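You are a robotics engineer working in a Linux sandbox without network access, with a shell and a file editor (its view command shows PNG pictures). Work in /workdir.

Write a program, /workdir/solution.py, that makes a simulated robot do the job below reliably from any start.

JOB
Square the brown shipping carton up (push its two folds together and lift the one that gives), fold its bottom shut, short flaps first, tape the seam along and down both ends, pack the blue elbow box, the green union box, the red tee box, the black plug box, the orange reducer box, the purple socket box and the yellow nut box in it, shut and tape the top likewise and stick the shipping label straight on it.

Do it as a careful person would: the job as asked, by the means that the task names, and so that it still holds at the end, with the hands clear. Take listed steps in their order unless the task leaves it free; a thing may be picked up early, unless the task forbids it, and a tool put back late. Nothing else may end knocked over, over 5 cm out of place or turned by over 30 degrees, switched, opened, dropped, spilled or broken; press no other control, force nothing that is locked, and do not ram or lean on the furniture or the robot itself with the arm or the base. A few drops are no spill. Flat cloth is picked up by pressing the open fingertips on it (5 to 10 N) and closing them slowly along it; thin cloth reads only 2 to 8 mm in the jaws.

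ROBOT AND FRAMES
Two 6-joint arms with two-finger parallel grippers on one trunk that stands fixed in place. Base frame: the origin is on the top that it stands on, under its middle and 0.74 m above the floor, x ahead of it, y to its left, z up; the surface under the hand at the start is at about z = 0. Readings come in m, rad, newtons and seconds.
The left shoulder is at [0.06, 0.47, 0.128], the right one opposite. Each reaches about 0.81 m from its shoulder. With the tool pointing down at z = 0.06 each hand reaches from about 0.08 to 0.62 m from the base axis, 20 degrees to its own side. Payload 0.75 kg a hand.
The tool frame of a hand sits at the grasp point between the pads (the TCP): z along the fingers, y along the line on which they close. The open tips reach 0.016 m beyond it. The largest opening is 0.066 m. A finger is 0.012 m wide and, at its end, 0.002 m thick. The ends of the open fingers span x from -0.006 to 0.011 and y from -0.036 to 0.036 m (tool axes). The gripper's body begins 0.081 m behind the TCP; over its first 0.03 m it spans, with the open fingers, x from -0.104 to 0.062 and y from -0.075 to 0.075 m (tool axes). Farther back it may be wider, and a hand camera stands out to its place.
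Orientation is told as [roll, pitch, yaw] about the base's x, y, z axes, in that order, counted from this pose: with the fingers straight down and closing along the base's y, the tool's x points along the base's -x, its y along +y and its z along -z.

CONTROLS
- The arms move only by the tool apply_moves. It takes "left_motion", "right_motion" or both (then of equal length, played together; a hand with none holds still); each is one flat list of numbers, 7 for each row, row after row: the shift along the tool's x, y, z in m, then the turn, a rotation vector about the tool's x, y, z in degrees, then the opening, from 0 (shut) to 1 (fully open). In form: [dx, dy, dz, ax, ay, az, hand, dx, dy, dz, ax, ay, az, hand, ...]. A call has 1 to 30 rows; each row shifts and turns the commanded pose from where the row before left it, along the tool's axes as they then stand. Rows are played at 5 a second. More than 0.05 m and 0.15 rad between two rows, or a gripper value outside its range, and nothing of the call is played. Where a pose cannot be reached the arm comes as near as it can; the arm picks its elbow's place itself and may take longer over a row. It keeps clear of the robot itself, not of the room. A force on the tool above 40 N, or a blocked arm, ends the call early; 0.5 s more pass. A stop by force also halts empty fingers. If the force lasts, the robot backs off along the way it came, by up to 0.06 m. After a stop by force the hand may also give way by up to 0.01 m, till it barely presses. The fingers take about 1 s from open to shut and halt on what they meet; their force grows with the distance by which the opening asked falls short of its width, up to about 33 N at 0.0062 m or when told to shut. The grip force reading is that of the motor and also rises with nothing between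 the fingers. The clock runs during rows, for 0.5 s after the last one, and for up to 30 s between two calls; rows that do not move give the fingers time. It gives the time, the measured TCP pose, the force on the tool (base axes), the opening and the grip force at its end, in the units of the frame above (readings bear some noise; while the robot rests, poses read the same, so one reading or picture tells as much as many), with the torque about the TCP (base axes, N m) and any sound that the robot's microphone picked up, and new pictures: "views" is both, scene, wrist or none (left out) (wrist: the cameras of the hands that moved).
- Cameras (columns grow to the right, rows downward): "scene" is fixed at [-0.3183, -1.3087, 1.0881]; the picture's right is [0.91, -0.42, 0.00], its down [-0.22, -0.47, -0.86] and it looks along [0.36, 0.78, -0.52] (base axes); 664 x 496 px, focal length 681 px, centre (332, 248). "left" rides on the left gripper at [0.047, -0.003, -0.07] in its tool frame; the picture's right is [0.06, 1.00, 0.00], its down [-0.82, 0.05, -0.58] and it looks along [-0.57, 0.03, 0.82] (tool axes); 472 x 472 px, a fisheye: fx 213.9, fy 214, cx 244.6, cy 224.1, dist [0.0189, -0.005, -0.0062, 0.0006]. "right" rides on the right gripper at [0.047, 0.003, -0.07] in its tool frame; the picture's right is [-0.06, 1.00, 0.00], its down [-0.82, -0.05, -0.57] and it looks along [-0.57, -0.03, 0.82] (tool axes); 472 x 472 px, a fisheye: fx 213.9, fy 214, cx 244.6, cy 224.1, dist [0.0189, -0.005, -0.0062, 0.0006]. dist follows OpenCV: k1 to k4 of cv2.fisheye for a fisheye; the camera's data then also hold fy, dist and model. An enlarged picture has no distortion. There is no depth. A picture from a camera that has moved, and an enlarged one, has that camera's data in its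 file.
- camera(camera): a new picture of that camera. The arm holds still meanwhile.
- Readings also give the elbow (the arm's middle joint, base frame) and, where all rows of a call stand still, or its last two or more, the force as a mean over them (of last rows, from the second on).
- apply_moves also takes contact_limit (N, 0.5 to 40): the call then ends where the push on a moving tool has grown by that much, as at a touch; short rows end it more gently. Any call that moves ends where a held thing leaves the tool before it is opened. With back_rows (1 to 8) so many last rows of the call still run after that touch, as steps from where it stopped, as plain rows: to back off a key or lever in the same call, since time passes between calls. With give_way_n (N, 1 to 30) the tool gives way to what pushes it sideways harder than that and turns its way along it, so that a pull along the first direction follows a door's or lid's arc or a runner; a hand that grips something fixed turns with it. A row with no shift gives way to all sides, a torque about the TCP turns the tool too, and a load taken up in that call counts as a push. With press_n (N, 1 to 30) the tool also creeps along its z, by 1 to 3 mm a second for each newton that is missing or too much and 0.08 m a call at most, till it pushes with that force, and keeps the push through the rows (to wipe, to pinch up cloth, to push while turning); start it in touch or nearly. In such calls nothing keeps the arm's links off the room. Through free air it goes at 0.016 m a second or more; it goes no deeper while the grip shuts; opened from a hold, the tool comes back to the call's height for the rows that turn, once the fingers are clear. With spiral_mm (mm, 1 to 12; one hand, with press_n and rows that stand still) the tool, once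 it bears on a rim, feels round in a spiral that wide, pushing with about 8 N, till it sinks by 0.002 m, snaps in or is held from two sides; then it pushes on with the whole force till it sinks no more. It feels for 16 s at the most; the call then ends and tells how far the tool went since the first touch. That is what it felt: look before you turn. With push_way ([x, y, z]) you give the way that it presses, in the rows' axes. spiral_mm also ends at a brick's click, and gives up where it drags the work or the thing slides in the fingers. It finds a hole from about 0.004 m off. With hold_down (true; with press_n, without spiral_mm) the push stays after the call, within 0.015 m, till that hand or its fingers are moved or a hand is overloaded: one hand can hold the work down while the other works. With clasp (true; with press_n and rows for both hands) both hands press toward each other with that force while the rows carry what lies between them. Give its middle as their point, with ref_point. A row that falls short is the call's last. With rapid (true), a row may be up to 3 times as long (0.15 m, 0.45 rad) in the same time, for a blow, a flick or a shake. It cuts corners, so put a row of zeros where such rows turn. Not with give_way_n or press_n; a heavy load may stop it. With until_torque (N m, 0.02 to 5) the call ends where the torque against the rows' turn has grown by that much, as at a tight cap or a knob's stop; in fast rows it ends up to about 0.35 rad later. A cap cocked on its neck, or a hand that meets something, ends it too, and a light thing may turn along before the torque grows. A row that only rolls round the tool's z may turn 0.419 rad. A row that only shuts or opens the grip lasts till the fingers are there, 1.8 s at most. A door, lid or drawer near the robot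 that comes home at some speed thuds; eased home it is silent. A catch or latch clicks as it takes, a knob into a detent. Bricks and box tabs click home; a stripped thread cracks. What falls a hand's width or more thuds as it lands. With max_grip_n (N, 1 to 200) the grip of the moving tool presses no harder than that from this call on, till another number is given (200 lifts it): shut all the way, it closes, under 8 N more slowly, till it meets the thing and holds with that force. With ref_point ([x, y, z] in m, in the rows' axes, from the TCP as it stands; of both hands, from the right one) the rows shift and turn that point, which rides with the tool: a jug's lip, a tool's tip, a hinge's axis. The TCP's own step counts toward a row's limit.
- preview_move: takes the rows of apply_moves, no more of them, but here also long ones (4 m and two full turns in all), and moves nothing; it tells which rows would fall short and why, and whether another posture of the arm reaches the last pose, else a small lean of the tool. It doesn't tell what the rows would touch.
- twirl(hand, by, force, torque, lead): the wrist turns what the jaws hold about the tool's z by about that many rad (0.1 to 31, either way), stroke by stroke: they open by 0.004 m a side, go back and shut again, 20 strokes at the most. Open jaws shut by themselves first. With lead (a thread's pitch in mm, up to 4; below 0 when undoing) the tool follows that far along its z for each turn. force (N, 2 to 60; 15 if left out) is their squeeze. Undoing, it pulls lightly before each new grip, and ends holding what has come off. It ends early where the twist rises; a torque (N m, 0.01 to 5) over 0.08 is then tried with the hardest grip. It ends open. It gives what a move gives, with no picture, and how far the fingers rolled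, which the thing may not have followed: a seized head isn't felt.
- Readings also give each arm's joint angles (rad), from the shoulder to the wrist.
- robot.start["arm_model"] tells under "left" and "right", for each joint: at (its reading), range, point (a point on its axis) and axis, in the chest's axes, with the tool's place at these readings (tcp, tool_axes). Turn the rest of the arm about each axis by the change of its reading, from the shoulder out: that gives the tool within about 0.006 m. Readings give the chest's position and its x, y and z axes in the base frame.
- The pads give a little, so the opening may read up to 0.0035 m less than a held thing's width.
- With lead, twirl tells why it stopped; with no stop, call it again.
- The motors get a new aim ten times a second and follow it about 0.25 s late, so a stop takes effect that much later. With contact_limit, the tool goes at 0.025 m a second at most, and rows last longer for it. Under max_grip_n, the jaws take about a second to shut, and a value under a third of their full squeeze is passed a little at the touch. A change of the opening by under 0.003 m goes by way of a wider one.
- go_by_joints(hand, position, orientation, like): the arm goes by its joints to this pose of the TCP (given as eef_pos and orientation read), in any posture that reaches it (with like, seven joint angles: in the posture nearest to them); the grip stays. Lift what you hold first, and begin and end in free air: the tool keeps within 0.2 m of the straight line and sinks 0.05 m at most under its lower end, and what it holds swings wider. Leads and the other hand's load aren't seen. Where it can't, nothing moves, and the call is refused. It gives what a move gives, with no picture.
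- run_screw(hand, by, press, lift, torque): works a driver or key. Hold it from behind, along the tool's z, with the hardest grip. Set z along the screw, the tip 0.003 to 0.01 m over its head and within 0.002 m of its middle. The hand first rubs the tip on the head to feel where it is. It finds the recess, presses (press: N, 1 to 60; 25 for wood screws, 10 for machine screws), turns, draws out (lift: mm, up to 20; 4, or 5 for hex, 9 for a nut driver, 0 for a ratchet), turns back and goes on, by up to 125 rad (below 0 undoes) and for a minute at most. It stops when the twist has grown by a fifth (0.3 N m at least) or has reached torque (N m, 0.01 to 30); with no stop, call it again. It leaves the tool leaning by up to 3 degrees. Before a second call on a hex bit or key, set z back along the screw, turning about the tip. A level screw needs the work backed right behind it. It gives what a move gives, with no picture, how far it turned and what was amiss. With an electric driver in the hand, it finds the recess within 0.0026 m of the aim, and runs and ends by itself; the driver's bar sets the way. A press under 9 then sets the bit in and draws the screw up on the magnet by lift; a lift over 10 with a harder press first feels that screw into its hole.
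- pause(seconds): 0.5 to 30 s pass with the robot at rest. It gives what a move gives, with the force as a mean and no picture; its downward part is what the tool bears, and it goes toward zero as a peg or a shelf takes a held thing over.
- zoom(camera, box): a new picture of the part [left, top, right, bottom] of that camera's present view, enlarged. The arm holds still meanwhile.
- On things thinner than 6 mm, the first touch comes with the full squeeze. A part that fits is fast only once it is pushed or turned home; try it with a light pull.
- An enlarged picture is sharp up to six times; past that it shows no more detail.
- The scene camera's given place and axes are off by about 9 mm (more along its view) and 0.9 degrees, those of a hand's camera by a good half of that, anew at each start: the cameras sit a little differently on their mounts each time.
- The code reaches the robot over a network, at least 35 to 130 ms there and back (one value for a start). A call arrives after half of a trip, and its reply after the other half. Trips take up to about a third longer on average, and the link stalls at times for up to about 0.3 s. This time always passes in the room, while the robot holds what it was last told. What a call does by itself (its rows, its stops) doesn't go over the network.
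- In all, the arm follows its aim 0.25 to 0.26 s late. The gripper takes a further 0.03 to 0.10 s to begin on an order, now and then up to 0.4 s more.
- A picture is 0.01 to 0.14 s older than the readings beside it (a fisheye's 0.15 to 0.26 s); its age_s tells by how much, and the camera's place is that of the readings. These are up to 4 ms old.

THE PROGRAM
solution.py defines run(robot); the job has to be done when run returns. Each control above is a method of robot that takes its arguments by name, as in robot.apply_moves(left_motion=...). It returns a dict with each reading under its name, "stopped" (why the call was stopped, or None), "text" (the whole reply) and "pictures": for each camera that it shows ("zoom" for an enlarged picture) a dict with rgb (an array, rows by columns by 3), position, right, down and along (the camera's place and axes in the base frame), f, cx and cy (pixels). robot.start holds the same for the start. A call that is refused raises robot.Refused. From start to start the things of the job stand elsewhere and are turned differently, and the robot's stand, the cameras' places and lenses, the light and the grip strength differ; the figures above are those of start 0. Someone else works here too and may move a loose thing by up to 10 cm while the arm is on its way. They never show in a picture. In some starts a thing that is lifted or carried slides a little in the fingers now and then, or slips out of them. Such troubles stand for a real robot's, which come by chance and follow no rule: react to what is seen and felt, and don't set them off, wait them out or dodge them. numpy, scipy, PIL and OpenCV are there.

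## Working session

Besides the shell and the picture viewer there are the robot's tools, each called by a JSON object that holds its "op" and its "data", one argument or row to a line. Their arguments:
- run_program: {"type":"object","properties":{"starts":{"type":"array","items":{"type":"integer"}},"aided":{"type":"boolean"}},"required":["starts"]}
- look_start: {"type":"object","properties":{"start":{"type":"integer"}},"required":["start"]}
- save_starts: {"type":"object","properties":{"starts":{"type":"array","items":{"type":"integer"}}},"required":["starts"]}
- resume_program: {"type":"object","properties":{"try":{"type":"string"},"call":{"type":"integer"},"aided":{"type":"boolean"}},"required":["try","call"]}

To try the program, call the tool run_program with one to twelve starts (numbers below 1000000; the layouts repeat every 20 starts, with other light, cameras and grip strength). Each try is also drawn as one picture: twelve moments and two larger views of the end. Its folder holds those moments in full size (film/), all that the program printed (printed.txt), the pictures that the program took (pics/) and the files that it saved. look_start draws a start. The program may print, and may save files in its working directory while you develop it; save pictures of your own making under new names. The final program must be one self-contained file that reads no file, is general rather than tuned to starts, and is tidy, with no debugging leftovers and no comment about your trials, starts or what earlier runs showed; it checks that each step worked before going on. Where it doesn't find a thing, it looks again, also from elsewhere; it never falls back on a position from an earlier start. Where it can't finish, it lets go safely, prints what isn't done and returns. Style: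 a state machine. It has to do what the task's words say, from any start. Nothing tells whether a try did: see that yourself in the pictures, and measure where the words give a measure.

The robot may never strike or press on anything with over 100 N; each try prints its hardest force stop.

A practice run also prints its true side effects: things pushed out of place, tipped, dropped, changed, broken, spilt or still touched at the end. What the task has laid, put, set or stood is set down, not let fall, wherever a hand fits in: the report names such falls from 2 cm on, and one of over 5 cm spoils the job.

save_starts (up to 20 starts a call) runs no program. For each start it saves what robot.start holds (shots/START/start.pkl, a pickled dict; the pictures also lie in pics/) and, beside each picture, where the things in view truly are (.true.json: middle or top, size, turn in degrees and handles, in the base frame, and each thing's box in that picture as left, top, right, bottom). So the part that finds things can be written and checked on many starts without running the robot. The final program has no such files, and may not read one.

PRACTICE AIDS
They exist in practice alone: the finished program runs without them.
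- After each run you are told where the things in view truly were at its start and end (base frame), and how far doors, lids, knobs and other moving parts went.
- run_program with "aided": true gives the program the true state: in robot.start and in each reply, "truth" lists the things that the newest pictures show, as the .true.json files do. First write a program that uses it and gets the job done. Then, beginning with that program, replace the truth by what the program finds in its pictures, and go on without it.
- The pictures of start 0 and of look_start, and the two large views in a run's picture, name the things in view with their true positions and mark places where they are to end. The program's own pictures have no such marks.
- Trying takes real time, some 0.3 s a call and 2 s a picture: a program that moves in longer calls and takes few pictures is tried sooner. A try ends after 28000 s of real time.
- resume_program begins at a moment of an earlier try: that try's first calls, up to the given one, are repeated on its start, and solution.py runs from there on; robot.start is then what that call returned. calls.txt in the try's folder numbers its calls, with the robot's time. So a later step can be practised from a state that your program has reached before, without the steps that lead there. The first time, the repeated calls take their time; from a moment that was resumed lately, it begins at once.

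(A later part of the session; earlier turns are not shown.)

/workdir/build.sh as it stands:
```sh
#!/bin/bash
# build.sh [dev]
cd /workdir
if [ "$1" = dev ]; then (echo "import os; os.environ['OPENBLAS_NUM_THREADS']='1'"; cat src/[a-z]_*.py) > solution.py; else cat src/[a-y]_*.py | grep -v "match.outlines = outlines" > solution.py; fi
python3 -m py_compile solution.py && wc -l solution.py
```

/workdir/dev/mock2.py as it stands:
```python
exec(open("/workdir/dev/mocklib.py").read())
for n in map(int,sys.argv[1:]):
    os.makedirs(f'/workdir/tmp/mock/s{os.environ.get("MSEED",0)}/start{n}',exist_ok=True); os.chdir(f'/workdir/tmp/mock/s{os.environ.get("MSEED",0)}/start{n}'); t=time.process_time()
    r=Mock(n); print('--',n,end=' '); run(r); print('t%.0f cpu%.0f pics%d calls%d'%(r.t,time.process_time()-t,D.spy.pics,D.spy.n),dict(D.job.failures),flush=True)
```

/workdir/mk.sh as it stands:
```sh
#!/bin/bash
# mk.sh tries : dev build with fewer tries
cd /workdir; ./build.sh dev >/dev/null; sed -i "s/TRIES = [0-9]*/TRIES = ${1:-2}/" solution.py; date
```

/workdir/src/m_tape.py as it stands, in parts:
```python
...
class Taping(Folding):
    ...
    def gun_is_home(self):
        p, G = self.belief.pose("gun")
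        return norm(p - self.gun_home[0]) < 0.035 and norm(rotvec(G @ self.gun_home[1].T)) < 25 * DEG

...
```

{"op": "run_program", "data": {
  "starts": [0,1,2,4,5,6,7,10],
  "aided": true
}}

```text
start 0: the program ran to its end; ended at 190 s after 101 calls; force stops 0; side effects: none; picture: runs/097_start0/film.png
truly, at the start (base frame, m): brown shipping carton middle [0.282, 0.129, 0.002], turned -74.0 degrees; blue elbow box middle [0.271, 0.304, 0.018], turned 67.0 degrees; brown shipping carton inside top [0.239, 0.117, 0.079], turned -74.0 degrees; green union box middle [0.476, 0.09, 0.018], turned 132.0 degrees; red tee box middle [0.359, 0.332, 0.018], turned 120.0 degrees; black plug box middle [0.463, 0.178, 0.018], turned 139.0 degrees; orange reducer box middle [0.188, 0.378, 0.018], turned -2.0 degrees; purple socket box middle [0.523, 0.38, 0.018], turned -111.0 degrees; yellow nut box middle [0.285, 0.446, 0.018], turned 159.0 degrees; shipping label middle [0.268, -0.219, 0.075], turned -90.0 degrees; red tape gun middle [0.382, -0.39, 0.029], turned -13.0 degrees; label feeder middle [0.294, -0.219, 0.038], turned -90.0 degrees; brown shipping carton left top flap middle [0.354, 0.185, 0.008], turned to 0.0 degrees (shut 90.0, open 0.0); brown shipping carton front top flap middle [0.367, 0.152, 0.002], turned to 0.0 degrees (shut 90.0, open 0.0); brown shipping carton left wall middle [0.272, 0.162, 0.008], turned to 2.0 degrees (shut 90.0, open 0.0); orange t-shirt middle [0.23, -0.793, 0.026]
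truly, at the end (base frame, m): brown shipping carton middle [0.282, 0.129, 0.002], turned -74.0 degrees; blue elbow box middle [0.271, 0.304, 0.018], turned 67.0 degrees; brown shipping carton inside top [0.239, 0.117, 0.079], turned -74.0 degrees; green union box middle [0.476, 0.09, 0.018], turned 132.0 degrees; red tee box middle [0.359, 0.332, 0.018], turned 120.0 degrees; black plug box middle [0.463, 0.178, 0.018], turned 139.0 degrees; orange reducer box middle [0.188, 0.378, 0.018], turned -2.0 degrees; purple socket box middle [0.523, 0.38, 0.018], turned -111.0 degrees; yellow nut box middle [0.285, 0.446, 0.018], turned 159.0 degrees; shipping label middle [0.268, -0.219, 0.075], turned -90.0 degrees; brown shipping carton left wall middle [0.272, 0.162, 0.008], turned to 2.0 degrees (shut 90.0, open 0.0); brown shipping carton left bottom flap middle [0.191, 0.14, 0.008], turned to 0.0 degrees (shut 90.0, open 0.0); brown shipping carton front bottom flap middle [0.196, 0.105, 0.002], turned to 0.0 degrees (shut 90.0, open 0.0); brown shipping carton left top flap middle [0.354, 0.185, 0.008], turned to 0.0 degrees (shut 90.0, open 0.0); brown shipping carton front top flap middle [0.367, 0.152, 0.002], turned to 0.0 degrees (shut 90.0, open 0.0); red tape gun middle [0.381, -0.413, 0.029], turned -5.0 degrees
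truly, parts that move: brown shipping carton left top flap turns from 90 (shut) to 0 (open) degrees: 0 at the start, 0 to 0 on the way, 0 at the end; brown shipping carton front top flap turns from 90 (shut) to 0 (open) degrees: 0 at the start, 0 to 0 on the way, 0 at the end; brown shipping carton left wall turns from 90 (shut) to 0 (open) degrees: 2 at the start, 2 to 2 on the way, 2 at the end; brown shipping carton left bottom flap turns from 90 (shut) to 0 (open) degrees: 0 at the start, 0 to 0 on the way, 0 at the end; brown shipping carton front bottom flap turns from 90 (shut) to 0 (open) degrees: 0 at the start, 0 to 0 on the way, 0 at the end; brown shipping carton back wall turns from 90 (shut) to 0 (open) degrees: 178 at the start, 178 to 178 on the way, 178 at the end; brown shipping carton back bottom flap turns from 90 (shut) to 0 (open) degrees: 0 at the start, 0 to 0 on the way, 0 at the end; brown shipping carton right wall turns from 90 (shut) to 0 (open) degrees: 2 at the start, 2 to 2 on the way, 2 at the end
gun now [ 382 -390   29] -13.0 0 fallen False real 140
dropped 0 [ 500 -391  104] 109.0 90
take_gun: the gun slipped out of the fingers
gun now [ 381 -413   29] -5.0 0 fallen False real 276
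Not done: square the carton, fold the bottom, tape the bottom, pack the boxes, fold the top, tape the top, stick the label on straight and flat

start 1: the program ran to its end; ended at 264 s after 136 calls; force stops 0; side effects: none; picture: runs/097_start1/film.png
truly, at the start (base frame, m): brown shipping carton middle [0.18, 0.066, 0.002], turned -86.0 degrees; blue elbow box middle [0.288, 0.231, 0.018], turned 93.0 degrees; brown shipping carton inside top [0.135, 0.062, 0.079], turned -86.0 degrees; green union box middle [0.455, 0.255, 0.018], turned 0.0 degrees; red tee box middle [0.179, 0.283, 0.018], turned -67.0 degrees; black plug box middle [0.384, 0.334, 0.018], turned 122.0 degrees; orange reducer box middle [0.074, 0.299, 0.018], turned -124.0 degrees; purple socket box middle [0.064, 0.202, 0.018], turned 83.0 degrees; yellow nut box middle [0.294, 0.379, 0.018], turned 58.0 degrees; shipping label middle [0.297, -0.29, 0.075], turned -74.0 degrees; brown shipping carton back top flap middle [0.28, -0.077, 0.011], turned to 0.0 degrees (shut 90.0, open 0.0); brown shipping carton front top flap middle [0.268, 0.072, 0.002], turned to 0.0 degrees (shut 90.0, open 0.0); brown shipping carton left top flap middle [0.262, 0.107, 0.008], turned to 0.0 degrees (shut 90.0, open 0.0); brown shipping carton back wall middle [0.191, -0.084, 0.011], turned to 178.0 degrees (shut 90.0, open 0.0); brown shipping carton left wall middle [0.177, 0.101, 0.008], turned to 2.0 degrees (shut 90.0, open 0.0); carton leaflet middle [0.547, -0.044, 0.133], turned -93.0 degrees
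truly, at the end (base frame, m): brown shipping carton middle [0.18, 0.066, 0.002], turned -86.0 degrees; blue elbow box middle [0.288, 0.231, 0.018], turned 93.0 degrees; brown shipping carton inside top [0.135, 0.062, 0.079], turned -86.0 degrees; green union box middle [0.448, 0.289, 0.018], turned 44.0 degrees; red tee box middle [0.179, 0.283, 0.018], turned -67.0 degrees; black plug box middle [0.384, 0.334, 0.018], turned 122.0 degrees; orange reducer box middle [0.074, 0.299, 0.018], turned -124.0 degrees; purple socket box middle [0.064, 0.202, 0.018], turned 83.0 degrees; yellow nut box middle [0.294, 0.379, 0.018], turned 58.0 degrees; shipping label middle [0.297, -0.29, 0.075], turned -74.0 degrees; brown shipping carton right bottom flap middle [0.109, -0.125, 0.004], turned to -0.0 degrees (shut 90.0, open 0.0); brown shipping carton back bottom flap middle [0.102, -0.09, 0.011], turned to 0.0 degrees (shut 90.0, open 0.0); brown shipping carton right wall middle [0.194, -0.119, 0.004], turned to 2.0 degrees (shut 90.0, open 0.0); brown shipping carton back wall middle [0.191, -0.084, 0.011], turned to 178.0 degrees (shut 90.0, open 0.0); brown shipping carton left wall middle [0.177, 0.101, 0.008], turned to 2.0 degrees (shut 90.0, open 0.0); brown shipping carton left bottom flap middle [0.093, 0.094, 0.008], turned to 0.0 degrees (shut 90.0, open 0.0)
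truly, parts that move: brown shipping carton back top flap turns from 90 (shut) to 0 (open) degrees: 0 at the start, 0 to 0 on the way, 0 at the end; brown shipping carton front top flap turns from 90 (shut) to 0 (open) degrees: 0 at the start, 0 to 0 on the way, 0 at the end; brown shipping carton left top flap turns from 90 (shut) to 0 (open) degrees: 0 at the start, 0 to 0 on the way, 0 at the end; brown shipping carton back wall turns from 90 (shut) to 0 (open) degrees: 178 at the start, 178 to 178 on the way, 178 at the end; brown shipping carton left wall turns from 90 (shut) to 0 (open) degrees: 2 at the start, 2 to 2 on the way, 2 at the end; brown shipping carton right top flap turns from 90 (shut) to 0 (open) degrees: -0 at the start, -0 to -0 on the way, -0 at the end; brown shipping carton right wall turns from 90 (shut) to 0 (open) degrees: 2 at the start, 2 to 2 on the way, 2 at the end; brown shipping carton left bottom flap turns from 90 (shut) to 0 (open) degrees: 0 at the start, 0 to 0 on the way, 0 at the end
gun now [ 347 -464   29] -4.0 0 fallen False real 162
dropped 0 [ 493 -352  127] 83.0 92
take_gun: the gun slipped out of the fingers
right_gun: the right arm has no way to do this
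right_gun: the right arm has no way to do this
right_gun: the right arm has no way to do this
gun now [ 420 -198   29] 86.0 0 fallen False real 390
Not done: square the carton, fold the bottom, tape the bottom, pack the boxes, fold the top, tape the top, stick the label on straight and flat, put the tape gun back

start 2: the program ran to its end; ended at 230 s after 117 calls; force stops 0; side effects: none; picture: runs/097_start2/film.png
truly, at the start (base frame, m): brown shipping carton middle [0.307, 0.112, 0.002], turned -79.0 degrees; blue elbow box middle [0.214, 0.41, 0.018], turned -96.0 degrees; brown shipping carton inside top [0.263, 0.104, 0.079], turned -79.0 degrees; green union box middle [0.561, 0.32, 0.018], turned 167.0 degrees; red tee box middle [0.405, 0.283, 0.018], turned 99.0 degrees; black plug box middle [0.303, 0.304, 0.018], turned -114.0 degrees; orange reducer box middle [0.426, 0.385, 0.018], turned -32.0 degrees; purple socket box middle [0.118, 0.233, 0.018], turned -48.0 degrees; yellow nut box middle [0.39, 0.498, 0.018], turned 64.0 degrees; shipping label middle [0.34, -0.22, 0.075], turned -94.0 degrees; red tape gun middle [0.337, -0.429, 0.029], turned 22.0 degrees; label feeder middle [0.366, -0.222, 0.038], turned -94.0 degrees; brown shipping carton left wall middle [0.3, 0.147, 0.008], turned to 2.0 degrees (shut 90.0, open 0.0); brown shipping carton left top flap middle [0.384, 0.163, 0.008], turned to 0.0 degrees (shut 90.0, open 0.0); brown shipping carton left bottom flap middle [0.217, 0.131, 0.008], turned to 0.0 degrees (shut 90.0, open 0.0); brown shipping carton front top flap middle [0.394, 0.129, 0.002], turned to 0.0 degrees (shut 90.0, open 0.0)
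truly, at the end (base frame, m): brown shipping carton middle [0.233, 0.224, 0.002], turned -62.0 degrees; blue elbow box middle [0.208, 0.42, 0.018], turned -96.0 degrees; brown shipping carton inside top [0.194, 0.203, 0.079], turned -62.0 degrees; green union box middle [0.561, 0.32, 0.018], turned 167.0 degrees; red tee box middle [0.4, 0.31, 0.018], turned 70.0 degrees; black plug box middle [0.256, 0.381, 0.018], turned -152.0 degrees; orange reducer box middle [0.426, 0.385, 0.018], turned -32.0 degrees; purple socket box middle [0.067, 0.291, 0.018], turned -62.0 degrees; yellow nut box middle [0.39, 0.498, 0.018], turned 64.0 degrees; shipping label middle [0.34, -0.22, 0.075], turned -94.0 degrees; brown shipping carton back bottom flap middle [0.225, 0.049, 0.011], turned to 0.0 degrees (shut 90.0, open 0.0); brown shipping carton back wall middle [0.303, 0.091, 0.011], turned to 178.0 degrees (shut 90.0, open 0.0); brown shipping carton right wall middle [0.32, 0.06, 0.004], turned to 2.0 degrees (shut 90.0, open 0.0); brown shipping carton left wall middle [0.216, 0.255, 0.008], turned to 2.0 degrees (shut 90.0, open 0.0); brown shipping carton left bottom flap middle [0.141, 0.215, 0.008], turned to 0.0 degrees (shut 90.0, open 0.0); brown shipping carton left top flap middle [0.291, 0.294, 0.008], turned to 0.0 degrees (shut 90.0, open 0.0)
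truly, parts that move: brown shipping carton left wall turns from 90 (shut) to 0 (open) degrees: 2 at the start, 2 to 2 on the way, 2 at the end; brown shipping carton left top flap turns from 90 (shut) to 0 (open) degrees: 0 at the start, 0 to 0 on the way, 0 at the end; brown shipping carton left bottom flap turns from 90 (shut) to 0 (open) degrees: 0 at the start, 0 to 0 on the way, 0 at the end; brown shipping carton front top flap turns from 90 (shut) to 0 (open) degrees: 0 at the start, 0 to 0 on the way, 0 at the end; brown shipping carton front bottom flap turns from 90 (shut) to 0 (open) degrees: 0 at the start, 0 to 0 on the way, -0 at the end; brown shipping carton back wall turns from 90 (shut) to 0 (open) degrees: 178 at the start, 178 to 178 on the way, 178 at the end; brown shipping carton back bottom flap turns from 90 (shut) to 0 (open) degrees: 0 at the start, 0 to 0 on the way, 0 at the end; brown shipping carton right bottom flap turns from 90 (shut) to 0 (open) degrees: -0 at the start, -0 to -0 on the way, -0 at the end
gun now [ 337 -429   29] 22.0 0 fallen False real 153
dropped 1 [ 514 -341   90] 117.0 90
take_gun: the gun slipped out of the fingers
right_gun: the right arm has no way to do this
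right_gun: the right arm has no way to do this
right_gun: the right arm has no way to do this
gun now [ 489 -143   29] 98.0 0 fallen False real 355
Not done: square the carton, fold the bottom, tape the bottom, pack the boxes, fold the top, tape the top, stick the label on straight and flat, put the tape gun back

start 4: the program ran to its end; ended at 195 s after 93 calls; force stops 0; side effects: none; picture: runs/097_start4/film.png
truly, at the start (base frame, m): brown shipping carton middle [0.308, 0.052, 0.002], turned -83.0 degrees; blue elbow box middle [0.357, 0.365, 0.018], turned 173.0 degrees; brown shipping carton inside top [0.263, 0.047, 0.079], turned -83.0 degrees; green union box middle [0.259, 0.45, 0.018], turned -59.0 degrees; red tee box middle [0.125, 0.249, 0.018], turned -162.0 degrees; black plug box middle [0.062, 0.328, 0.018], turned -2.0 degrees; orange reducer box middle [0.221, 0.338, 0.018], turned -26.0 degrees; purple socket box middle [0.484, 0.371, 0.018], turned -23.0 degrees; yellow nut box middle [0.349, 0.243, 0.018], turned 74.0 degrees; shipping label middle [0.102, -0.268, 0.075], turned -58.0 degrees; red tape gun middle [0.375, -0.471, 0.029], turned -7.0 degrees; label feeder middle [0.124, -0.254, 0.038], turned -58.0 degrees; brown shipping carton right wall middle [0.329, -0.132, 0.004], turned to 2.0 degrees (shut 90.0, open 0.0); brown shipping carton right top flap middle [0.413, -0.122, 0.004], turned to -0.0 degrees (shut 90.0, open 0.0); brown shipping carton right bottom flap middle [0.245, -0.141, 0.004], turned to -0.0 degrees (shut 90.0, open 0.0); brown shipping carton back wall middle [0.325, -0.097, 0.011], turned to 178.0 degrees (shut 90.0, open 0.0)
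truly, at the end (base frame, m): brown shipping carton middle [0.308, 0.052, 0.002], turned -83.0 degrees; blue elbow box middle [0.357, 0.365, 0.018], turned 173.0 degrees; brown shipping carton inside top [0.263, 0.047, 0.079], turned -83.0 degrees; green union box middle [0.259, 0.45, 0.018], turned -59.0 degrees; red tee box middle [0.125, 0.249, 0.018], turned -162.0 degrees; black plug box middle [0.062, 0.328, 0.018], turned -2.0 degrees; orange reducer box middle [0.221, 0.338, 0.018], turned -26.0 degrees; purple socket box middle [0.484, 0.371, 0.018], turned -23.0 degrees; yellow nut box middle [0.349, 0.243, 0.018], turned 74.0 degrees; shipping label middle [0.102, -0.268, 0.075], turned -58.0 degrees; brown shipping carton left bottom flap middle [0.219, 0.077, 0.008], turned to 0.0 degrees (shut 90.0, open 0.0); brown shipping carton left wall middle [0.304, 0.087, 0.008], turned to 2.0 degrees (shut 90.0, open 0.0); brown shipping carton front bottom flap middle [0.219, 0.042, 0.002], turned to 0.0 degrees (shut 90.0, open 0.0); brown shipping carton left top flap middle [0.388, 0.097, 0.008], turned to 0.0 degrees (shut 90.0, open 0.0); brown shipping carton front top flap middle [0.396, 0.063, 0.002], turned to 0.0 degrees (shut 90.0, open 0.0); brown shipping carton back bottom flap middle [0.237, -0.107, 0.011], turned to 0.0 degrees (shut 90.0, open 0.0)
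truly, parts that move: brown shipping carton right wall turns from 90 (shut) to 0 (open) degrees: 2 at the start, 2 to 2 on the way, 2 at the end; brown shipping carton right top flap turns from 90 (shut) to 0 (open) degrees: -0 at the start, -0 to -0 on the way, -0 at the end; brown shipping carton right bottom flap turns from 90 (shut) to 0 (open) degrees: -0 at the start, -0 to -0 on the way, -0 at the end; brown shipping carton back wall turns from 90 (shut) to 0 (open) degrees: 178 at the start, 178 to 178 on the way, 178 at the end; brown shipping carton left top flap turns from 90 (shut) to 0 (open) degrees: 0 at the start, 0 to 0 on the way, 0 at the end; brown shipping carton left wall turns from 90 (shut) to 0 (open) degrees: 2 at the start, 2 to 2 on the way, 2 at the end; brown shipping carton left bottom flap turns from 90 (shut) to 0 (open) degrees: 0 at the start, 0 to 0 on the way, 0 at the end; brown shipping carton front bottom flap turns from 90 (shut) to 0 (open) degrees: 0 at the start, 0 to 0 on the way, 0 at the end
gun now [ 375 -471   29] -7.0 0 fallen False real 135
dropped 0 [ 445 -447   87] 71.0 90
take_gun: the gun slipped out of the fingers
gun now [ 377 -503   29] -15.0 0 fallen False real 287
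Not done: square the carton, fold the bottom, tape the bottom, pack the boxes, fold the top, tape the top, stick the label on straight and flat

start 5: the program ran to its end; ended at 295 s after 147 calls; force stops 0; side effects: none; picture: runs/097_start5/film.png
truly, at the start (base frame, m): brown shipping carton middle [0.374, 0.078, 0.002], turned -87.0 degrees; blue elbow box middle [0.114, 0.024, 0.018], turned 70.0 degrees; brown shipping carton inside top [0.329, 0.076, 0.079], turned -87.0 degrees; green union box middle [0.146, 0.151, 0.018], turned -47.0 degrees; red tee box middle [0.539, 0.394, 0.018], turned -82.0 degrees; black plug box middle [0.371, 0.35, 0.018], turned -35.0 degrees; orange reducer box middle [0.14, 0.275, 0.018], turned 74.0 degrees; purple socket box middle [0.265, 0.276, 0.018], turned 42.0 degrees; yellow nut box middle [0.257, 0.497, 0.018], turned 90.0 degrees; shipping label middle [0.322, -0.246, 0.075], turned -90.0 degrees; red tape gun middle [0.351, -0.431, 0.029], turned 7.0 degrees; label feeder middle [0.348, -0.247, 0.038], turned -90.0 degrees; brown shipping carton left wall middle [0.372, 0.113, 0.008], turned to 2.0 degrees (shut 90.0, open 0.0); brown shipping carton left bottom flap middle [0.287, 0.11, 0.008], turned to 0.0 degrees (shut 90.0, open 0.0); orange t-shirt middle [0.23, -0.793, 0.026]; brown shipping carton left top flap middle [0.457, 0.117, 0.008], turned to 0.0 degrees (shut 90.0, open 0.0)
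truly, at the end (base frame, m): brown shipping carton middle [0.342, 0.108, 0.002], turned -75.0 degrees; blue elbow box middle [0.114, 0.024, 0.018], turned 70.0 degrees; brown shipping carton inside top [0.299, 0.096, 0.079], turned -75.0 degrees; green union box middle [0.146, 0.151, 0.018], turned -47.0 degrees; red tee box middle [0.539, 0.394, 0.018], turned -82.0 degrees; black plug box middle [0.371, 0.35, 0.018], turned -35.0 degrees; orange reducer box middle [0.14, 0.275, 0.018], turned 74.0 degrees; purple socket box middle [0.265, 0.276, 0.018], turned 42.0 degrees; yellow nut box middle [0.257, 0.497, 0.018], turned 90.0 degrees; shipping label middle [0.322, -0.246, 0.075], turned -90.0 degrees; brown shipping carton left bottom flap middle [0.251, 0.119, 0.008], turned to 0.0 degrees (shut 90.0, open 0.0); brown shipping carton left wall middle [0.333, 0.142, 0.008], turned to 2.0 degrees (shut 90.0, open 0.0); brown shipping carton front bottom flap middle [0.256, 0.085, 0.002], turned to 0.0 degrees (shut 90.0, open 0.0); brown shipping carton left top flap middle [0.415, 0.164, 0.008], turned to 0.0 degrees (shut 90.0, open 0.0); brown shipping carton front top flap middle [0.427, 0.131, 0.002], turned to 0.0 degrees (shut 90.0, open 0.0); red tape gun middle [0.35, -0.423, 0.029], turned -1.0 degrees
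truly, parts that move: brown shipping carton left wall turns from 90 (shut) to 0 (open) degrees: 2 at the start, 2 to 2 on the way, 2 at the end; brown shipping carton left bottom flap turns from 90 (shut) to 0 (open) degrees: 0 at the start, 0 to 0 on the way, 0 at the end; brown shipping carton left top flap turns from 90 (shut) to 0 (open) degrees: 0 at the start, 0 to 0 on the way, 0 at the end; brown shipping carton right top flap turns from 90 (shut) to 0 (open) degrees: -0 at the start, -0 to -0 on the way, -0 at the end; brown shipping carton front bottom flap turns from 90 (shut) to 0 (open) degrees: 0 at the start, 0 to 0 on the way, 0 at the end; brown shipping carton front top flap turns from 90 (shut) to 0 (open) degrees: 0 at the start, 0 to 0 on the way, 0 at the end; brown shipping carton back bottom flap turns from 90 (shut) to 0 (open) degrees: 0 at the start, 0 to 0 on the way, 0 at the end; brown shipping carton back wall turns from 90 (shut) to 0 (open) degrees: 178 at the start, 178 to 178 on the way, 178 at the end
gun now [ 351 -431   29] 7.0 0 fallen False real 144
dropped 0 [ 451 -362  105] 77.0 90
take_gun: the gun slipped out of the fingers
right_gun: the gun does not stay in one place
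gun now [ 350 -423   29] -1.0 0 fallen False real 442
Not done: square the carton, fold the bottom, tape the bottom, pack the boxes, fold the top, tape the top, stick the label on straight and flat

start 6: the program ran to its end; ended at 279 s after 159 calls; force stops 0; side effects: none; picture: runs/097_start6/film.png
truly, at the start (base frame, m): brown shipping carton middle [0.349, 0.099, 0.002], turned -98.0 degrees; blue elbow box middle [0.578, 0.348, 0.018], turned -56.0 degrees; brown shipping carton inside top [0.305, 0.105, 0.079], turned -98.0 degrees; green union box middle [0.316, 0.399, 0.018], turned 119.0 degrees; red tee box middle [0.453, 0.318, 0.018], turned -164.0 degrees; black plug box middle [0.194, 0.311, 0.018], turned -46.0 degrees; orange reducer box middle [0.17, 0.091, 0.018], turned 84.0 degrees; purple socket box middle [0.362, 0.3, 0.018], turned 101.0 degrees; yellow nut box middle [0.232, 0.419, 0.018], turned 61.0 degrees; shipping label middle [0.237, -0.243, 0.075], turned -84.0 degrees; red tape gun middle [0.355, -0.391, 0.029], turned 1.0 degrees; label feeder middle [0.262, -0.24, 0.038], turned -84.0 degrees; orange t-shirt middle [0.23, -0.793, 0.026]; brown shipping carton left bottom flap middle [0.27, 0.146, 0.008], turned to 0.0 degrees (shut 90.0, open 0.0); brown shipping carton left wall middle [0.354, 0.134, 0.008], turned to 2.0 degrees (shut 90.0, open 0.0); brown shipping carton right top flap middle [0.407, -0.096, 0.004], turned to -0.0 degrees (shut 90.0, open 0.0)
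truly, at the end (base frame, m): brown shipping carton middle [0.33, 0.163, 0.002], turned -101.0 degrees; blue elbow box middle [0.578, 0.348, 0.018], turned -56.0 degrees; brown shipping carton inside top [0.287, 0.171, 0.079], turned -101.0 degrees; green union box middle [0.316, 0.399, 0.018], turned 119.0 degrees; red tee box middle [0.453, 0.318, 0.018], turned -164.0 degrees; black plug box middle [0.194, 0.311, 0.018], turned -46.0 degrees; orange reducer box middle [0.165, 0.094, 0.018], turned 82.0 degrees; purple socket box middle [0.364, 0.304, 0.018], turned 99.0 degrees; shipping label middle [0.237, -0.243, 0.075], turned -84.0 degrees; brown shipping carton left bottom flap middle [0.254, 0.214, 0.008], turned to 0.0 degrees (shut 90.0, open 0.0); brown shipping carton front bottom flap middle [0.243, 0.18, 0.002], turned to 0.0 degrees (shut 90.0, open 0.0); brown shipping carton left wall middle [0.337, 0.197, 0.008], turned to 2.0 degrees (shut 90.0, open 0.0); brown shipping carton back bottom flap middle [0.214, 0.033, 0.011], turned to 0.0 degrees (shut 90.0, open 0.0); red tape gun middle [0.357, -0.379, 0.029], turned -6.0 degrees; brown shipping carton left top flap middle [0.421, 0.181, 0.008], turned to 0.0 degrees (shut 90.0, open 0.0); label feeder middle [0.262, -0.24, 0.038], turned -84.0 degrees
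truly, parts that move: brown shipping carton left bottom flap turns from 90 (shut) to 0 (open) degrees: 0 at the start, 0 to 0 on the way, 0 at the end; brown shipping carton left wall turns from 90 (shut) to 0 (open) degrees: 2 at the start, 2 to 2 on the way, 2 at the end; brown shipping carton right top flap turns from 90 (shut) to 0 (open) degrees: -0 at the start, -0 to -0 on the way, -0 at the end; brown shipping carton left top flap turns from 90 (shut) to 0 (open) degrees: 0 at the start, 0 to 0 on the way, 0 at the end; brown shipping carton front bottom flap turns from 90 (shut) to 0 (open) degrees: 0 at the start, 0 to 0 on the way, 0 at the end; brown shipping carton front top flap turns from 90 (shut) to 0 (open) degrees: 0 at the start, 0 to 0 on the way, 0 at the end; brown shipping carton back wall turns from 90 (shut) to 0 (open) degrees: 178 at the start, 178 to 178 on the way, 178 at the end; brown shipping carton back bottom flap turns from 90 (shut) to 0 (open) degrees: 0 at the start, 0 to 0 on the way, 0 at the end
gun now [ 355 -391   29] 1.0 0 fallen False real 141
dropped 0 [ 496 -391   67] 118.0 90
take_gun: the gun slipped out of the fingers
right_gun: the right arm has no way to do this
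gun now [ 357 -379   29] -6.0 0 fallen False real 443
Not done: square the carton, fold the bottom, tape the bottom, pack the boxes, fold the top, tape the top, stick the label on straight and flat

start 7: the program ran to its end; ended at 210 s after 106 calls; force stops 0; side effects: none; picture: runs/097_start7/film.png
truly, at the start (base frame, m): brown shipping carton middle [0.316, 0.112, 0.002], turned -82.0 degrees; blue elbow box middle [0.144, 0.215, 0.018], turned -134.0 degrees; brown shipping carton inside top [0.272, 0.105, 0.079], turned -82.0 degrees; green union box middle [0.438, 0.267, 0.018], turned -160.0 degrees; red tee box middle [0.499, 0.354, 0.018], turned 154.0 degrees; black plug box middle [0.404, 0.491, 0.018], turned 49.0 degrees; orange reducer box middle [0.1, 0.298, 0.018], turned -158.0 degrees; purple socket box middle [0.275, 0.377, 0.018], turned 20.0 degrees; yellow nut box middle [0.305, 0.284, 0.018], turned -18.0 degrees; shipping label middle [0.214, -0.229, 0.075], turned -85.0 degrees; red tape gun middle [0.377, -0.402, 0.029], turned 4.0 degrees; label feeder middle [0.24, -0.227, 0.038], turned -85.0 degrees; brown shipping carton left wall middle [0.312, 0.146, 0.008], turned to 2.0 degrees (shut 90.0, open 0.0); brown shipping carton left bottom flap middle [0.228, 0.135, 0.008], turned to 0.0 degrees (shut 90.0, open 0.0); brown shipping carton left top flap middle [0.396, 0.158, 0.008], turned to 0.0 degrees (shut 90.0, open 0.0); brown shipping carton front bottom flap middle [0.229, 0.099, 0.002], turned to 0.0 degrees (shut 90.0, open 0.0)
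truly, at the end (base frame, m): brown shipping carton middle [0.316, 0.112, 0.002], turned -82.0 degrees; blue elbow box middle [0.144, 0.215, 0.018], turned -134.0 degrees; brown shipping carton inside top [0.272, 0.105, 0.079], turned -82.0 degrees; green union box middle [0.438, 0.267, 0.018], turned -160.0 degrees; red tee box middle [0.499, 0.354, 0.018], turned 154.0 degrees; black plug box middle [0.404, 0.491, 0.018], turned 49.0 degrees; orange reducer box middle [0.1, 0.298, 0.018], turned -158.0 degrees; purple socket box middle [0.275, 0.377, 0.018], turned 20.0 degrees; yellow nut box middle [0.305, 0.284, 0.018], turned -18.0 degrees; shipping label middle [0.214, -0.229, 0.075], turned -85.0 degrees; brown shipping carton left bottom flap middle [0.228, 0.135, 0.008], turned to 0.0 degrees (shut 90.0, open 0.0); brown shipping carton left wall middle [0.312, 0.146, 0.008], turned to 2.0 degrees (shut 90.0, open 0.0); brown shipping carton front bottom flap middle [0.229, 0.099, 0.002], turned to 0.0 degrees (shut 90.0, open 0.0); brown shipping carton left top flap middle [0.396, 0.158, 0.008], turned to 0.0 degrees (shut 90.0, open 0.0); brown shipping carton front top flap middle [0.404, 0.124, 0.002], turned to 0.0 degrees (shut 90.0, open 0.0); red tape gun middle [0.373, -0.395, 0.029], turned -3.0 degrees
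truly, parts that move: brown shipping carton left wall turns from 90 (shut) to 0 (open) degrees: 2 at the start, 2 to 2 on the way, 2 at the end; brown shipping carton left bottom flap turns from 90 (shut) to 0 (open) degrees: 0 at the start, 0 to 0 on the way, 0 at the end; brown shipping carton left top flap turns from 90 (shut) to 0 (open) degrees: 0 at the start, 0 to 0 on the way, 0 at the end; brown shipping carton front bottom flap turns from 90 (shut) to 0 (open) degrees: 0 at the start, 0 to 0 on the way, 0 at the end; brown shipping carton front top flap turns from 90 (shut) to 0 (open) degrees: 0 at the start, 0 to 0 on the way, 0 at the end; brown shipping carton back wall turns from 90 (shut) to 0 (open) degrees: 178 at the start, 178 to 178 on the way, 178 at the end; brown shipping carton right wall turns from 90 (shut) to 0 (open) degrees: 2 at the start, 2 to 2 on the way, 2 at the end; brown shipping carton right bottom flap turns from 90 (shut) to 0 (open) degrees: -0 at the start, -0 to -0 on the way, -0 at the end
gun now [ 377 -402   29] 4.0 0 fallen False real 153
dropped 0 [ 501 -423   49] 135.0 90
take_gun: the gun slipped out of the fingers
gun now [ 373 -395   29] -3.0 0 fallen False real 298
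Not done: square the carton, fold the bottom, tape the bottom, pack the boxes, fold the top, tape the top, stick the label on straight and flat

start 10: the program ran to its end; ended at 205 s after 98 calls; force stops 0; side effects: none; picture: runs/097_start10/film.png
truly, at the start (base frame, m): brown shipping carton middle [0.381, 0.106, 0.002], turned -90.0 degrees; blue elbow box middle [0.335, 0.287, 0.018], turned -140.0 degrees; brown shipping carton inside top [0.336, 0.106, 0.079], turned -90.0 degrees; green union box middle [0.29, 0.414, 0.018], turned -81.0 degrees; red tee box middle [0.549, 0.378, 0.018], turned -123.0 degrees; black plug box middle [0.473, 0.454, 0.018], turned -174.0 degrees; orange reducer box middle [0.16, 0.297, 0.018], turned 15.0 degrees; purple socket box middle [0.225, 0.388, 0.018], turned 87.0 degrees; yellow nut box middle [0.174, 0.169, 0.018], turned -85.0 degrees; shipping label middle [0.243, -0.218, 0.075], turned -113.0 degrees; red tape gun middle [0.361, -0.424, 0.029], turned 5.0 degrees; label feeder middle [0.267, -0.228, 0.038], turned -113.0 degrees; brown shipping carton left wall middle [0.381, 0.141, 0.008], turned to 2.0 degrees (shut 90.0, open 0.0); brown shipping carton left bottom flap middle [0.296, 0.142, 0.008], turned to 0.0 degrees (shut 90.0, open 0.0); brown shipping carton left top flap middle [0.466, 0.141, 0.008], turned to 0.0 degrees (shut 90.0, open 0.0); brown shipping carton front bottom flap middle [0.292, 0.106, 0.002], turned to 0.0 degrees (shut 90.0, open 0.0)
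truly, at the end (base frame, m): brown shipping carton middle [0.381, 0.106, 0.002], turned -90.0 degrees; blue elbow box middle [0.335, 0.287, 0.018], turned -140.0 degrees; brown shipping carton inside top [0.336, 0.106, 0.079], turned -90.0 degrees; green union box middle [0.29, 0.414, 0.018], turned -81.0 degrees; red tee box middle [0.549, 0.378, 0.018], turned -123.0 degrees; black plug box middle [0.473, 0.454, 0.018], turned -174.0 degrees; orange reducer box middle [0.16, 0.297, 0.018], turned 15.0 degrees; purple socket box middle [0.225, 0.388, 0.018], turned 87.0 degrees; yellow nut box middle [0.174, 0.169, 0.018], turned -85.0 degrees; shipping label middle [0.243, -0.218, 0.075], turned -113.0 degrees; brown shipping carton left bottom flap middle [0.296, 0.142, 0.008], turned to 0.0 degrees (shut 90.0, open 0.0); brown shipping carton front bottom flap middle [0.292, 0.106, 0.002], turned to 0.0 degrees (shut 90.0, open 0.0); brown shipping carton left wall middle [0.381, 0.141, 0.008], turned to 2.0 degrees (shut 90.0, open 0.0); brown shipping carton left top flap middle [0.466, 0.141, 0.008], turned to 0.0 degrees (shut 90.0, open 0.0); red tape gun middle [0.363, -0.422, 0.029], turned 5.0 degrees; brown shipping carton front top flap middle [0.469, 0.105, 0.002], turned to 0.0 degrees (shut 90.0, open 0.0)
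truly, parts that move: brown shipping carton left wall turns from 90 (shut) to 0 (open) degrees: 2 at the start, 2 to 2 on the way, 2 at the end; brown shipping carton left bottom flap turns from 90 (shut) to 0 (open) degrees: 0 at the start, 0 to 0 on the way, 0 at the end; brown shipping carton left top flap turns from 90 (shut) to 0 (open) degrees: 0 at the start, 0 to 0 on the way, 0 at the end; brown shipping carton front bottom flap turns from 90 (shut) to 0 (open) degrees: 0 at the start, 0 to 0 on the way, 0 at the end; brown shipping carton front top flap turns from 90 (shut) to 0 (open) degrees: 0 at the start, 0 to 0 on the way, 0 at the end; brown shipping carton back wall turns from 90 (shut) to 0 (open) degrees: 178 at the start, 178 to 178 on the way, 178 at the end; brown shipping carton back bottom flap turns from 90 (shut) to 0 (open) degrees: 0 at the start, 0 to 0 on the way, 0 at the end; brown shipping carton right wall turns from 90 (shut) to 0 (open) degrees: 2 at the start, 2 to 2 on the way, 2 at the end
gun now [ 361 -424   29] 5.0 0 fallen False real 157
dropped 0 [ 475 -412   99] 89.0 90
take_gun: the gun slipped out of the fingers
gun now [ 363 -422   29] 5.0 0 fallen False real 297
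Not done: square the carton, fold the bottom, tape the bottom, pack the boxes, fold the top, tape the top, stick the label on straight and flat
```

```bash
cd /workdir; cat > tmp/p170.py <<'EOF'
import sys; sys.path.insert(0,'dev'); from ed import sub
sub('y_job','''            self.eyes.gun_fallen = False
''','''            self.eyes.gun_fallen = False
            if self.side in self.taped and not self.gun_is_home():
                return "return_gun"
''')
EOF
python3 tmp/p170.py; cp dev/extra.py tmp/extra_drop.py; : > dev/extra.py; echo '{"truth":1,"snap":["tear"],"stop":[],"jolt":1,"seed":1,"cap":2950}' > tmp/cfg.json; ./mk.sh 5; (MSEED=3 timeout 200 python3 dev/mock2.py 2 9 > tmp/mk_a.txt 2>&1 & MSEED=4 timeout 200 python3 dev/mock2.py 4 19 > tmp/mk_b.txt 2>&1; wait); cat tmp/mk_a.txt tmp/mk_b.txt; ./build.sh; python3 dev/lint.py
```

```text
-- 2 The carton is packed, sealed and labelled.
t1020 cpu48 pics209 calls377 {}
-- 9 The carton is packed, sealed and labelled.
t959 cpu21 pics198 calls362 {}
-- 4 The carton is packed, sealed and labelled.
t912 cpu20 pics180 calls338 {}
-- 19 The carton is packed, sealed and labelled.
t984 cpu26 pics197 calls363 {}
3623 solution.py
once: ['__contains__']
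lines>120: 66 >130: 0 max 130
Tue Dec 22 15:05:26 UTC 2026
```

```bash
cd /workdir; rm -rf tmp/src_098; cp -r src tmp/src_098; cp solution.py tmp/solution_098.py; grep -n "open(\|pickle\|truth\|import " solution.py | head -20; df -h /workdir | tail -1
```

```text
10:import collections
11:import contextlib
12:import itertools
14:import cv2
15:import numpy as np
3493:    def do_reopen(self):
/dev/vda        252G   16G   66G  20% /
```

{"op": "run_program", "data": {
  "starts": [100,101,102,103,104,105,106,107,108,109,110,111]
}}

```text
start 100: the program ran to its end; ended at 1172 s after 663 calls; force stops 0; side effects: none; picture: runs/098_start100/film.png
truly, at the start (base frame, m): brown shipping carton middle [0.282, 0.129, 0.002], turned -74.0 degrees; blue elbow box middle [0.271, 0.304, 0.018], turned 67.0 degrees; brown shipping carton inside top [0.239, 0.117, 0.079], turned -74.0 degrees; green union box middle [0.476, 0.09, 0.018], turned 132.0 degrees; red tee box middle [0.359, 0.332, 0.018], turned 120.0 degrees; black plug box middle [0.463, 0.178, 0.018], turned 139.0 degrees; orange reducer box middle [0.188, 0.378, 0.018], turned -2.0 degrees; purple socket box middle [0.523, 0.38, 0.018], turned -111.0 degrees; yellow nut box middle [0.285, 0.446, 0.018], turned 159.0 degrees; shipping label middle [0.268, -0.219, 0.075], turned -90.0 degrees; red tape gun middle [0.382, -0.39, 0.029], turned -13.0 degrees; brown shipping carton left top flap middle [0.354, 0.185, 0.008], turned to 0.0 degrees (shut 90.0, open 0.0); brown shipping carton left wall middle [0.272, 0.162, 0.008], turned to 2.0 degrees (shut 90.0, open 0.0); brown shipping carton front top flap middle [0.367, 0.152, 0.002], turned to 0.0 degrees (shut 90.0,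 open 0.0); label feeder middle [0.294, -0.219, 0.038], turned -90.0 degrees; brown shipping carton left bottom flap middle [0.191, 0.14, 0.008], turned to 0.0 degrees (shut 90.0, open 0.0)
truly, at the end (base frame, m): brown shipping carton middle [0.358, 0.041, 0.052], turned -39.0 degrees; shipping label middle [0.303, -0.046, 0.105], turned 51.0 degrees; red tape gun middle [0.387, -0.391, 0.029], turned -13.0 degrees; label feeder middle [0.294, -0.219, 0.038], turned -90.0 degrees; brown shipping carton right top flap middle [0.368, -0.068, 0.099], turned to 89.9 degrees (shut 90.0, open 0.0); brown shipping carton right wall middle [0.399, -0.091, 0.052], turned to 87.6 degrees (shut 90.0, open 0.0); brown shipping carton back wall middle [0.266, -0.082, 0.052], turned to 92.4 degrees (shut 90.0, open 0.0); brown shipping carton back top flap middle [0.29, -0.052, 0.103], turned to 90.2 degrees (shut 90.0, open 0.0); brown shipping carton left top flap middle [0.256, 0.027, 0.099], turned to 89.9 degrees (shut 90.0, open 0.0); brown shipping carton front top flap middle [0.334, 0.011, 0.103], turned to 90.2 degrees (shut 90.0, open 0.0); brown shipping carton left wall middle [0.225, 0.05, 0.052], turned to 87.6 degrees (shut 90.0, open 0.0); brown shipping carton back bottom flap middle [0.29, -0.052, 0.002], turned to 90.0 degrees (shut 90.0, open 0.0); orange t-shirt middle [0.23, -0.793, 0.026]
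truly, parts that move: brown shipping carton left top flap turns from 90 (shut) to 0 (open) degrees: 0 at the start, 0 to 98.6 on the way, 89.9 at the end; brown shipping carton left wall turns from 90 (shut) to 0 (open) degrees: 2 at the start, 2 to 135 on the way, 87.6 at the end; brown shipping carton front top flap turns from 90 (shut) to 0 (open) degrees: 0 at the start, -83.6 to 90.3 on the way, 90.2 at the end; brown shipping carton left bottom flap turns from 90 (shut) to 0 (open) degrees: 0 at the start, 0 to 100.1 on the way, 89.7 at the end; brown shipping carton front bottom flap turns from 90 (shut) to 0 (open) degrees: 0 at the start, -3.8 to 90.3 on the way, 90 at the end; brown shipping carton back wall turns from 90 (shut) to 0 (open) degrees: 178 at the start, 45 to 178 on the way, 92.4 at the end; brown shipping carton back bottom flap turns from 90 (shut) to 0 (open) degrees: 0 at the start, -4.2 to 90.3 on the way, 90 at the end; brown shipping carton right wall turns from 90 (shut) to 0 (open) degrees: 2 at the start, 2 to 135 on the way, 87.6 at the end
The carton is packed, sealed and labelled.

start 101: the program ran to its end; ended at 1365 s after 776 calls; force stops 0; side effects: none; picture: runs/098_start101/film.png
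truly, at the start (base frame, m): brown shipping carton middle [0.18, 0.066, 0.002], turned -86.0 degrees; blue elbow box middle [0.288, 0.231, 0.018], turned 93.0 degrees; brown shipping carton inside top [0.135, 0.062, 0.079], turned -86.0 degrees; green union box middle [0.455, 0.255, 0.018], turned 0.0 degrees; red tee box middle [0.18, 0.283, 0.018], turned -67.0 degrees; black plug box middle [0.385, 0.334, 0.018], turned 122.0 degrees; orange reducer box middle [0.074, 0.299, 0.018], turned -124.0 degrees; purple socket box middle [0.064, 0.202, 0.018], turned 83.0 degrees; yellow nut box middle [0.295, 0.378, 0.018], turned 58.0 degrees; shipping label middle [0.296, -0.29, 0.075], turned -74.0 degrees; red tape gun middle [0.347, -0.464, 0.029], turned -4.0 degrees; label feeder middle [0.321, -0.283, 0.038], turned -74.0 degrees; brown shipping carton left top flap middle [0.262, 0.107, 0.008], turned to 0.0 degrees (shut 90.0, open 0.0)
truly, at the end (base frame, m): brown shipping carton middle [0.373, 0.029, 0.052], turned -46.0 degrees; shipping label middle [0.341, -0.011, 0.105], turned 45.0 degrees; red tape gun middle [0.345, -0.465, 0.029], turned 13.0 degrees; label feeder middle [0.321, -0.283, 0.038], turned -74.0 degrees; brown shipping carton right wall middle [0.395, -0.105, 0.052], turned to 90.0 degrees (shut 90.0, open 0.0); brown shipping carton right top flap middle [0.368, -0.077, 0.099], turned to 90.0 degrees (shut 90.0, open 0.0); brown shipping carton back top flap middle [0.289, -0.051, 0.103], turned to 90.1 degrees (shut 90.0, open 0.0); brown shipping carton back wall middle [0.262, -0.077, 0.052], turned to 90.0 degrees (shut 90.0, open 0.0); brown shipping carton left wall middle [0.24, 0.057, 0.052], turned to 90.0 degrees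 (shut 90.0, open 0.0); brown shipping carton left top flap middle [0.267, 0.029, 0.099], turned to 90.0 degrees (shut 90.0, open 0.0); brown shipping carton front top flap middle [0.345, 0.003, 0.103], turned to 90.3 degrees (shut 90.0, open 0.0); carton leaflet middle [0.547, -0.045, 0.133], turned -93.0 degrees; brown shipping carton back bottom flap middle [0.289, -0.051, 0.002], turned to 90.0 degrees (shut 90.0, open 0.0)
truly, parts that move: brown shipping carton left top flap turns from 90 (shut) to 0 (open) degrees: 0 at the start, 0 to 101.6 on the way, 90 at the end; brown shipping carton front top flap turns from 90 (shut) to 0 (open) degrees: 0 at the start, -85.3 to 90.3 on the way, 90.3 at the end; brown shipping carton left wall turns from 90 (shut) to 0 (open) degrees: 2 at the start, 2 to 135 on the way, 90 at the end; brown shipping carton right wall turns from 90 (shut) to 0 (open) degrees: 2 at the start, 2 to 135 on the way, 90 at the end; brown shipping carton back top flap turns from 90 (shut) to 0 (open) degrees: 0 at the start, -83.4 to 90.3 on the way, 90.1 at the end; brown shipping carton left bottom flap turns from 90 (shut) to 0 (open) degrees: 0 at the start, 0 to 102.8 on the way, 89.7 at the end; brown shipping carton front bottom flap turns from 90 (shut) to 0 (open) degrees: 0 at the start, -5.5 to 90.3 on the way, 90 at the end; brown shipping carton back bottom flap turns from 90 (shut) to 0 (open) degrees: 0 at the start, -5.9 to 90.3 on the way, 90 at the end
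square: the fold did not give
check_tape: the tape has gaps
pack: the red slipped out of the fingers
The carton is packed, sealed and labelled.

start 102: the program ran to its end; ended at 1521 s after 850 calls; force stops 0; side effects: none; picture: runs/098_start102/film.png
truly, at the start (base frame, m): brown shipping carton middle [0.307, 0.112, 0.002], turned -79.0 degrees; blue elbow box middle [0.214, 0.41, 0.018], turned -96.0 degrees; brown shipping carton inside top [0.263, 0.104, 0.079], turned -79.0 degrees; green union box middle [0.561, 0.32, 0.018], turned 167.0 degrees; red tee box middle [0.405, 0.283, 0.018], turned 99.0 degrees; black plug box middle [0.303, 0.304, 0.018], turned -114.0 degrees; orange reducer box middle [0.426, 0.385, 0.018], turned -32.0 degrees; purple socket box middle [0.118, 0.233, 0.018], turned -48.0 degrees; yellow nut box middle [0.39, 0.498, 0.018], turned 64.0 degrees; shipping label middle [0.34, -0.22, 0.075], turned -94.0 degrees; red tape gun middle [0.337, -0.429, 0.029], turned 22.0 degrees; label feeder middle [0.366, -0.222, 0.038], turned -94.0 degrees; brown shipping carton left wall middle [0.3, 0.147, 0.008], turned to 2.0 degrees (shut 90.0, open 0.0); brown shipping carton left bottom flap middle [0.217, 0.131, 0.008], turned to 0.0 degrees (shut 90.0, open 0.0); brown shipping carton left top flap middle [0.384, 0.163, 0.008], turned to 0.0 degrees (shut 90.0, open 0.0); orange t-shirt middle [0.23, -0.793, 0.026]
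truly, at the end (base frame, m): brown shipping carton middle [0.355, 0.079, 0.052], turned -40.0 degrees; green union box middle [0.306, -0.026, 0.024], turned -128.0 degrees; red tee box middle [0.265, 0.008, 0.024], turned 52.0 degrees; orange reducer box middle [0.304, -0.022, 0.06], turned 53.0 degrees; purple socket box middle [0.348, 0.029, 0.06], turned -126.0 degrees; yellow nut box middle [0.31, 0.06, 0.06], turned 53.0 degrees; shipping label middle [0.348, -0.205, 0.075], turned -78.0 degrees; red tape gun middle [0.334, -0.428, 0.029], turned 26.0 degrees; label feeder middle [0.374, -0.2, 0.038], turned -78.0 degrees; brown shipping carton front top flap middle [0.336, 0.055, 0.126], turned to 52.6 degrees (shut 90.0, open 0.0); brown shipping carton left top flap middle [0.253, 0.066, 0.1], turned to 88.7 degrees (shut 90.0, open 0.0); brown shipping carton left wall middle [0.222, 0.09, 0.052], turned to 87.6 degrees (shut 90.0, open 0.0); brown shipping carton right wall middle [0.394, -0.054, 0.052], turned to 87.6 degrees (shut 90.0, open 0.0); brown shipping carton right top flap middle [0.364, -0.031, 0.1], turned to 88.7 degrees (shut 90.0, open 0.0); brown shipping carton back top flap middle [0.281, -0.02, 0.126], turned to 52.6 degrees (shut 90.0, open 0.0); brown shipping carton back wall middle [0.261, -0.043, 0.052], turned to 92.4 degrees (shut 90.0, open 0.0)
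truly, parts that move: brown shipping carton left wall turns from 90 (shut) to 0 (open) degrees: 2 at the start, 2 to 135 on the way, 87.6 at the end; brown shipping carton left bottom flap turns from 90 (shut) to 0 (open) degrees: 0 at the start, 0 to 100.8 on the way, 89.7 at the end; brown shipping carton left top flap turns from 90 (shut) to 0 (open) degrees: 0 at the start, 0 to 98.9 on the way, 88.7 at the end; brown shipping carton front top flap turns from 90 (shut) to 0 (open) degrees: 0 at the start, -84.4 to 90.3 on the way, 52.6 at the end; brown shipping carton front bottom flap turns from 90 (shut) to 0 (open) degrees: 0 at the start, -3 to 90.3 on the way, 90 at the end; brown shipping carton back wall turns from 90 (shut) to 0 (open) degrees: 178 at the start, 45 to 178 on the way, 92.4 at the end; brown shipping carton back top flap turns from 90 (shut) to 0 (open) degrees: 0 at the start, -84.3 to 90.3 on the way, 52.6 at the end; brown shipping carton back bottom flap turns from 90 (shut) to 0 (open) degrees: 0 at the start, -2.4 to 90.3 on the way, 90 at the end
tape: an arm met something on its way
tape: the right arm has no way to do this
tape: the right arm has no way to do this
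tape: the tape did not take on the far end
tape: the right arm has no way to do this
tape: the right arm has no way to do this
Not done: tape the top, stick the label on straight and flat

start 103: the program ran to its end; ended at 1092 s after 613 calls; force stops 0; side effects: none; picture: runs/098_start103/film.png
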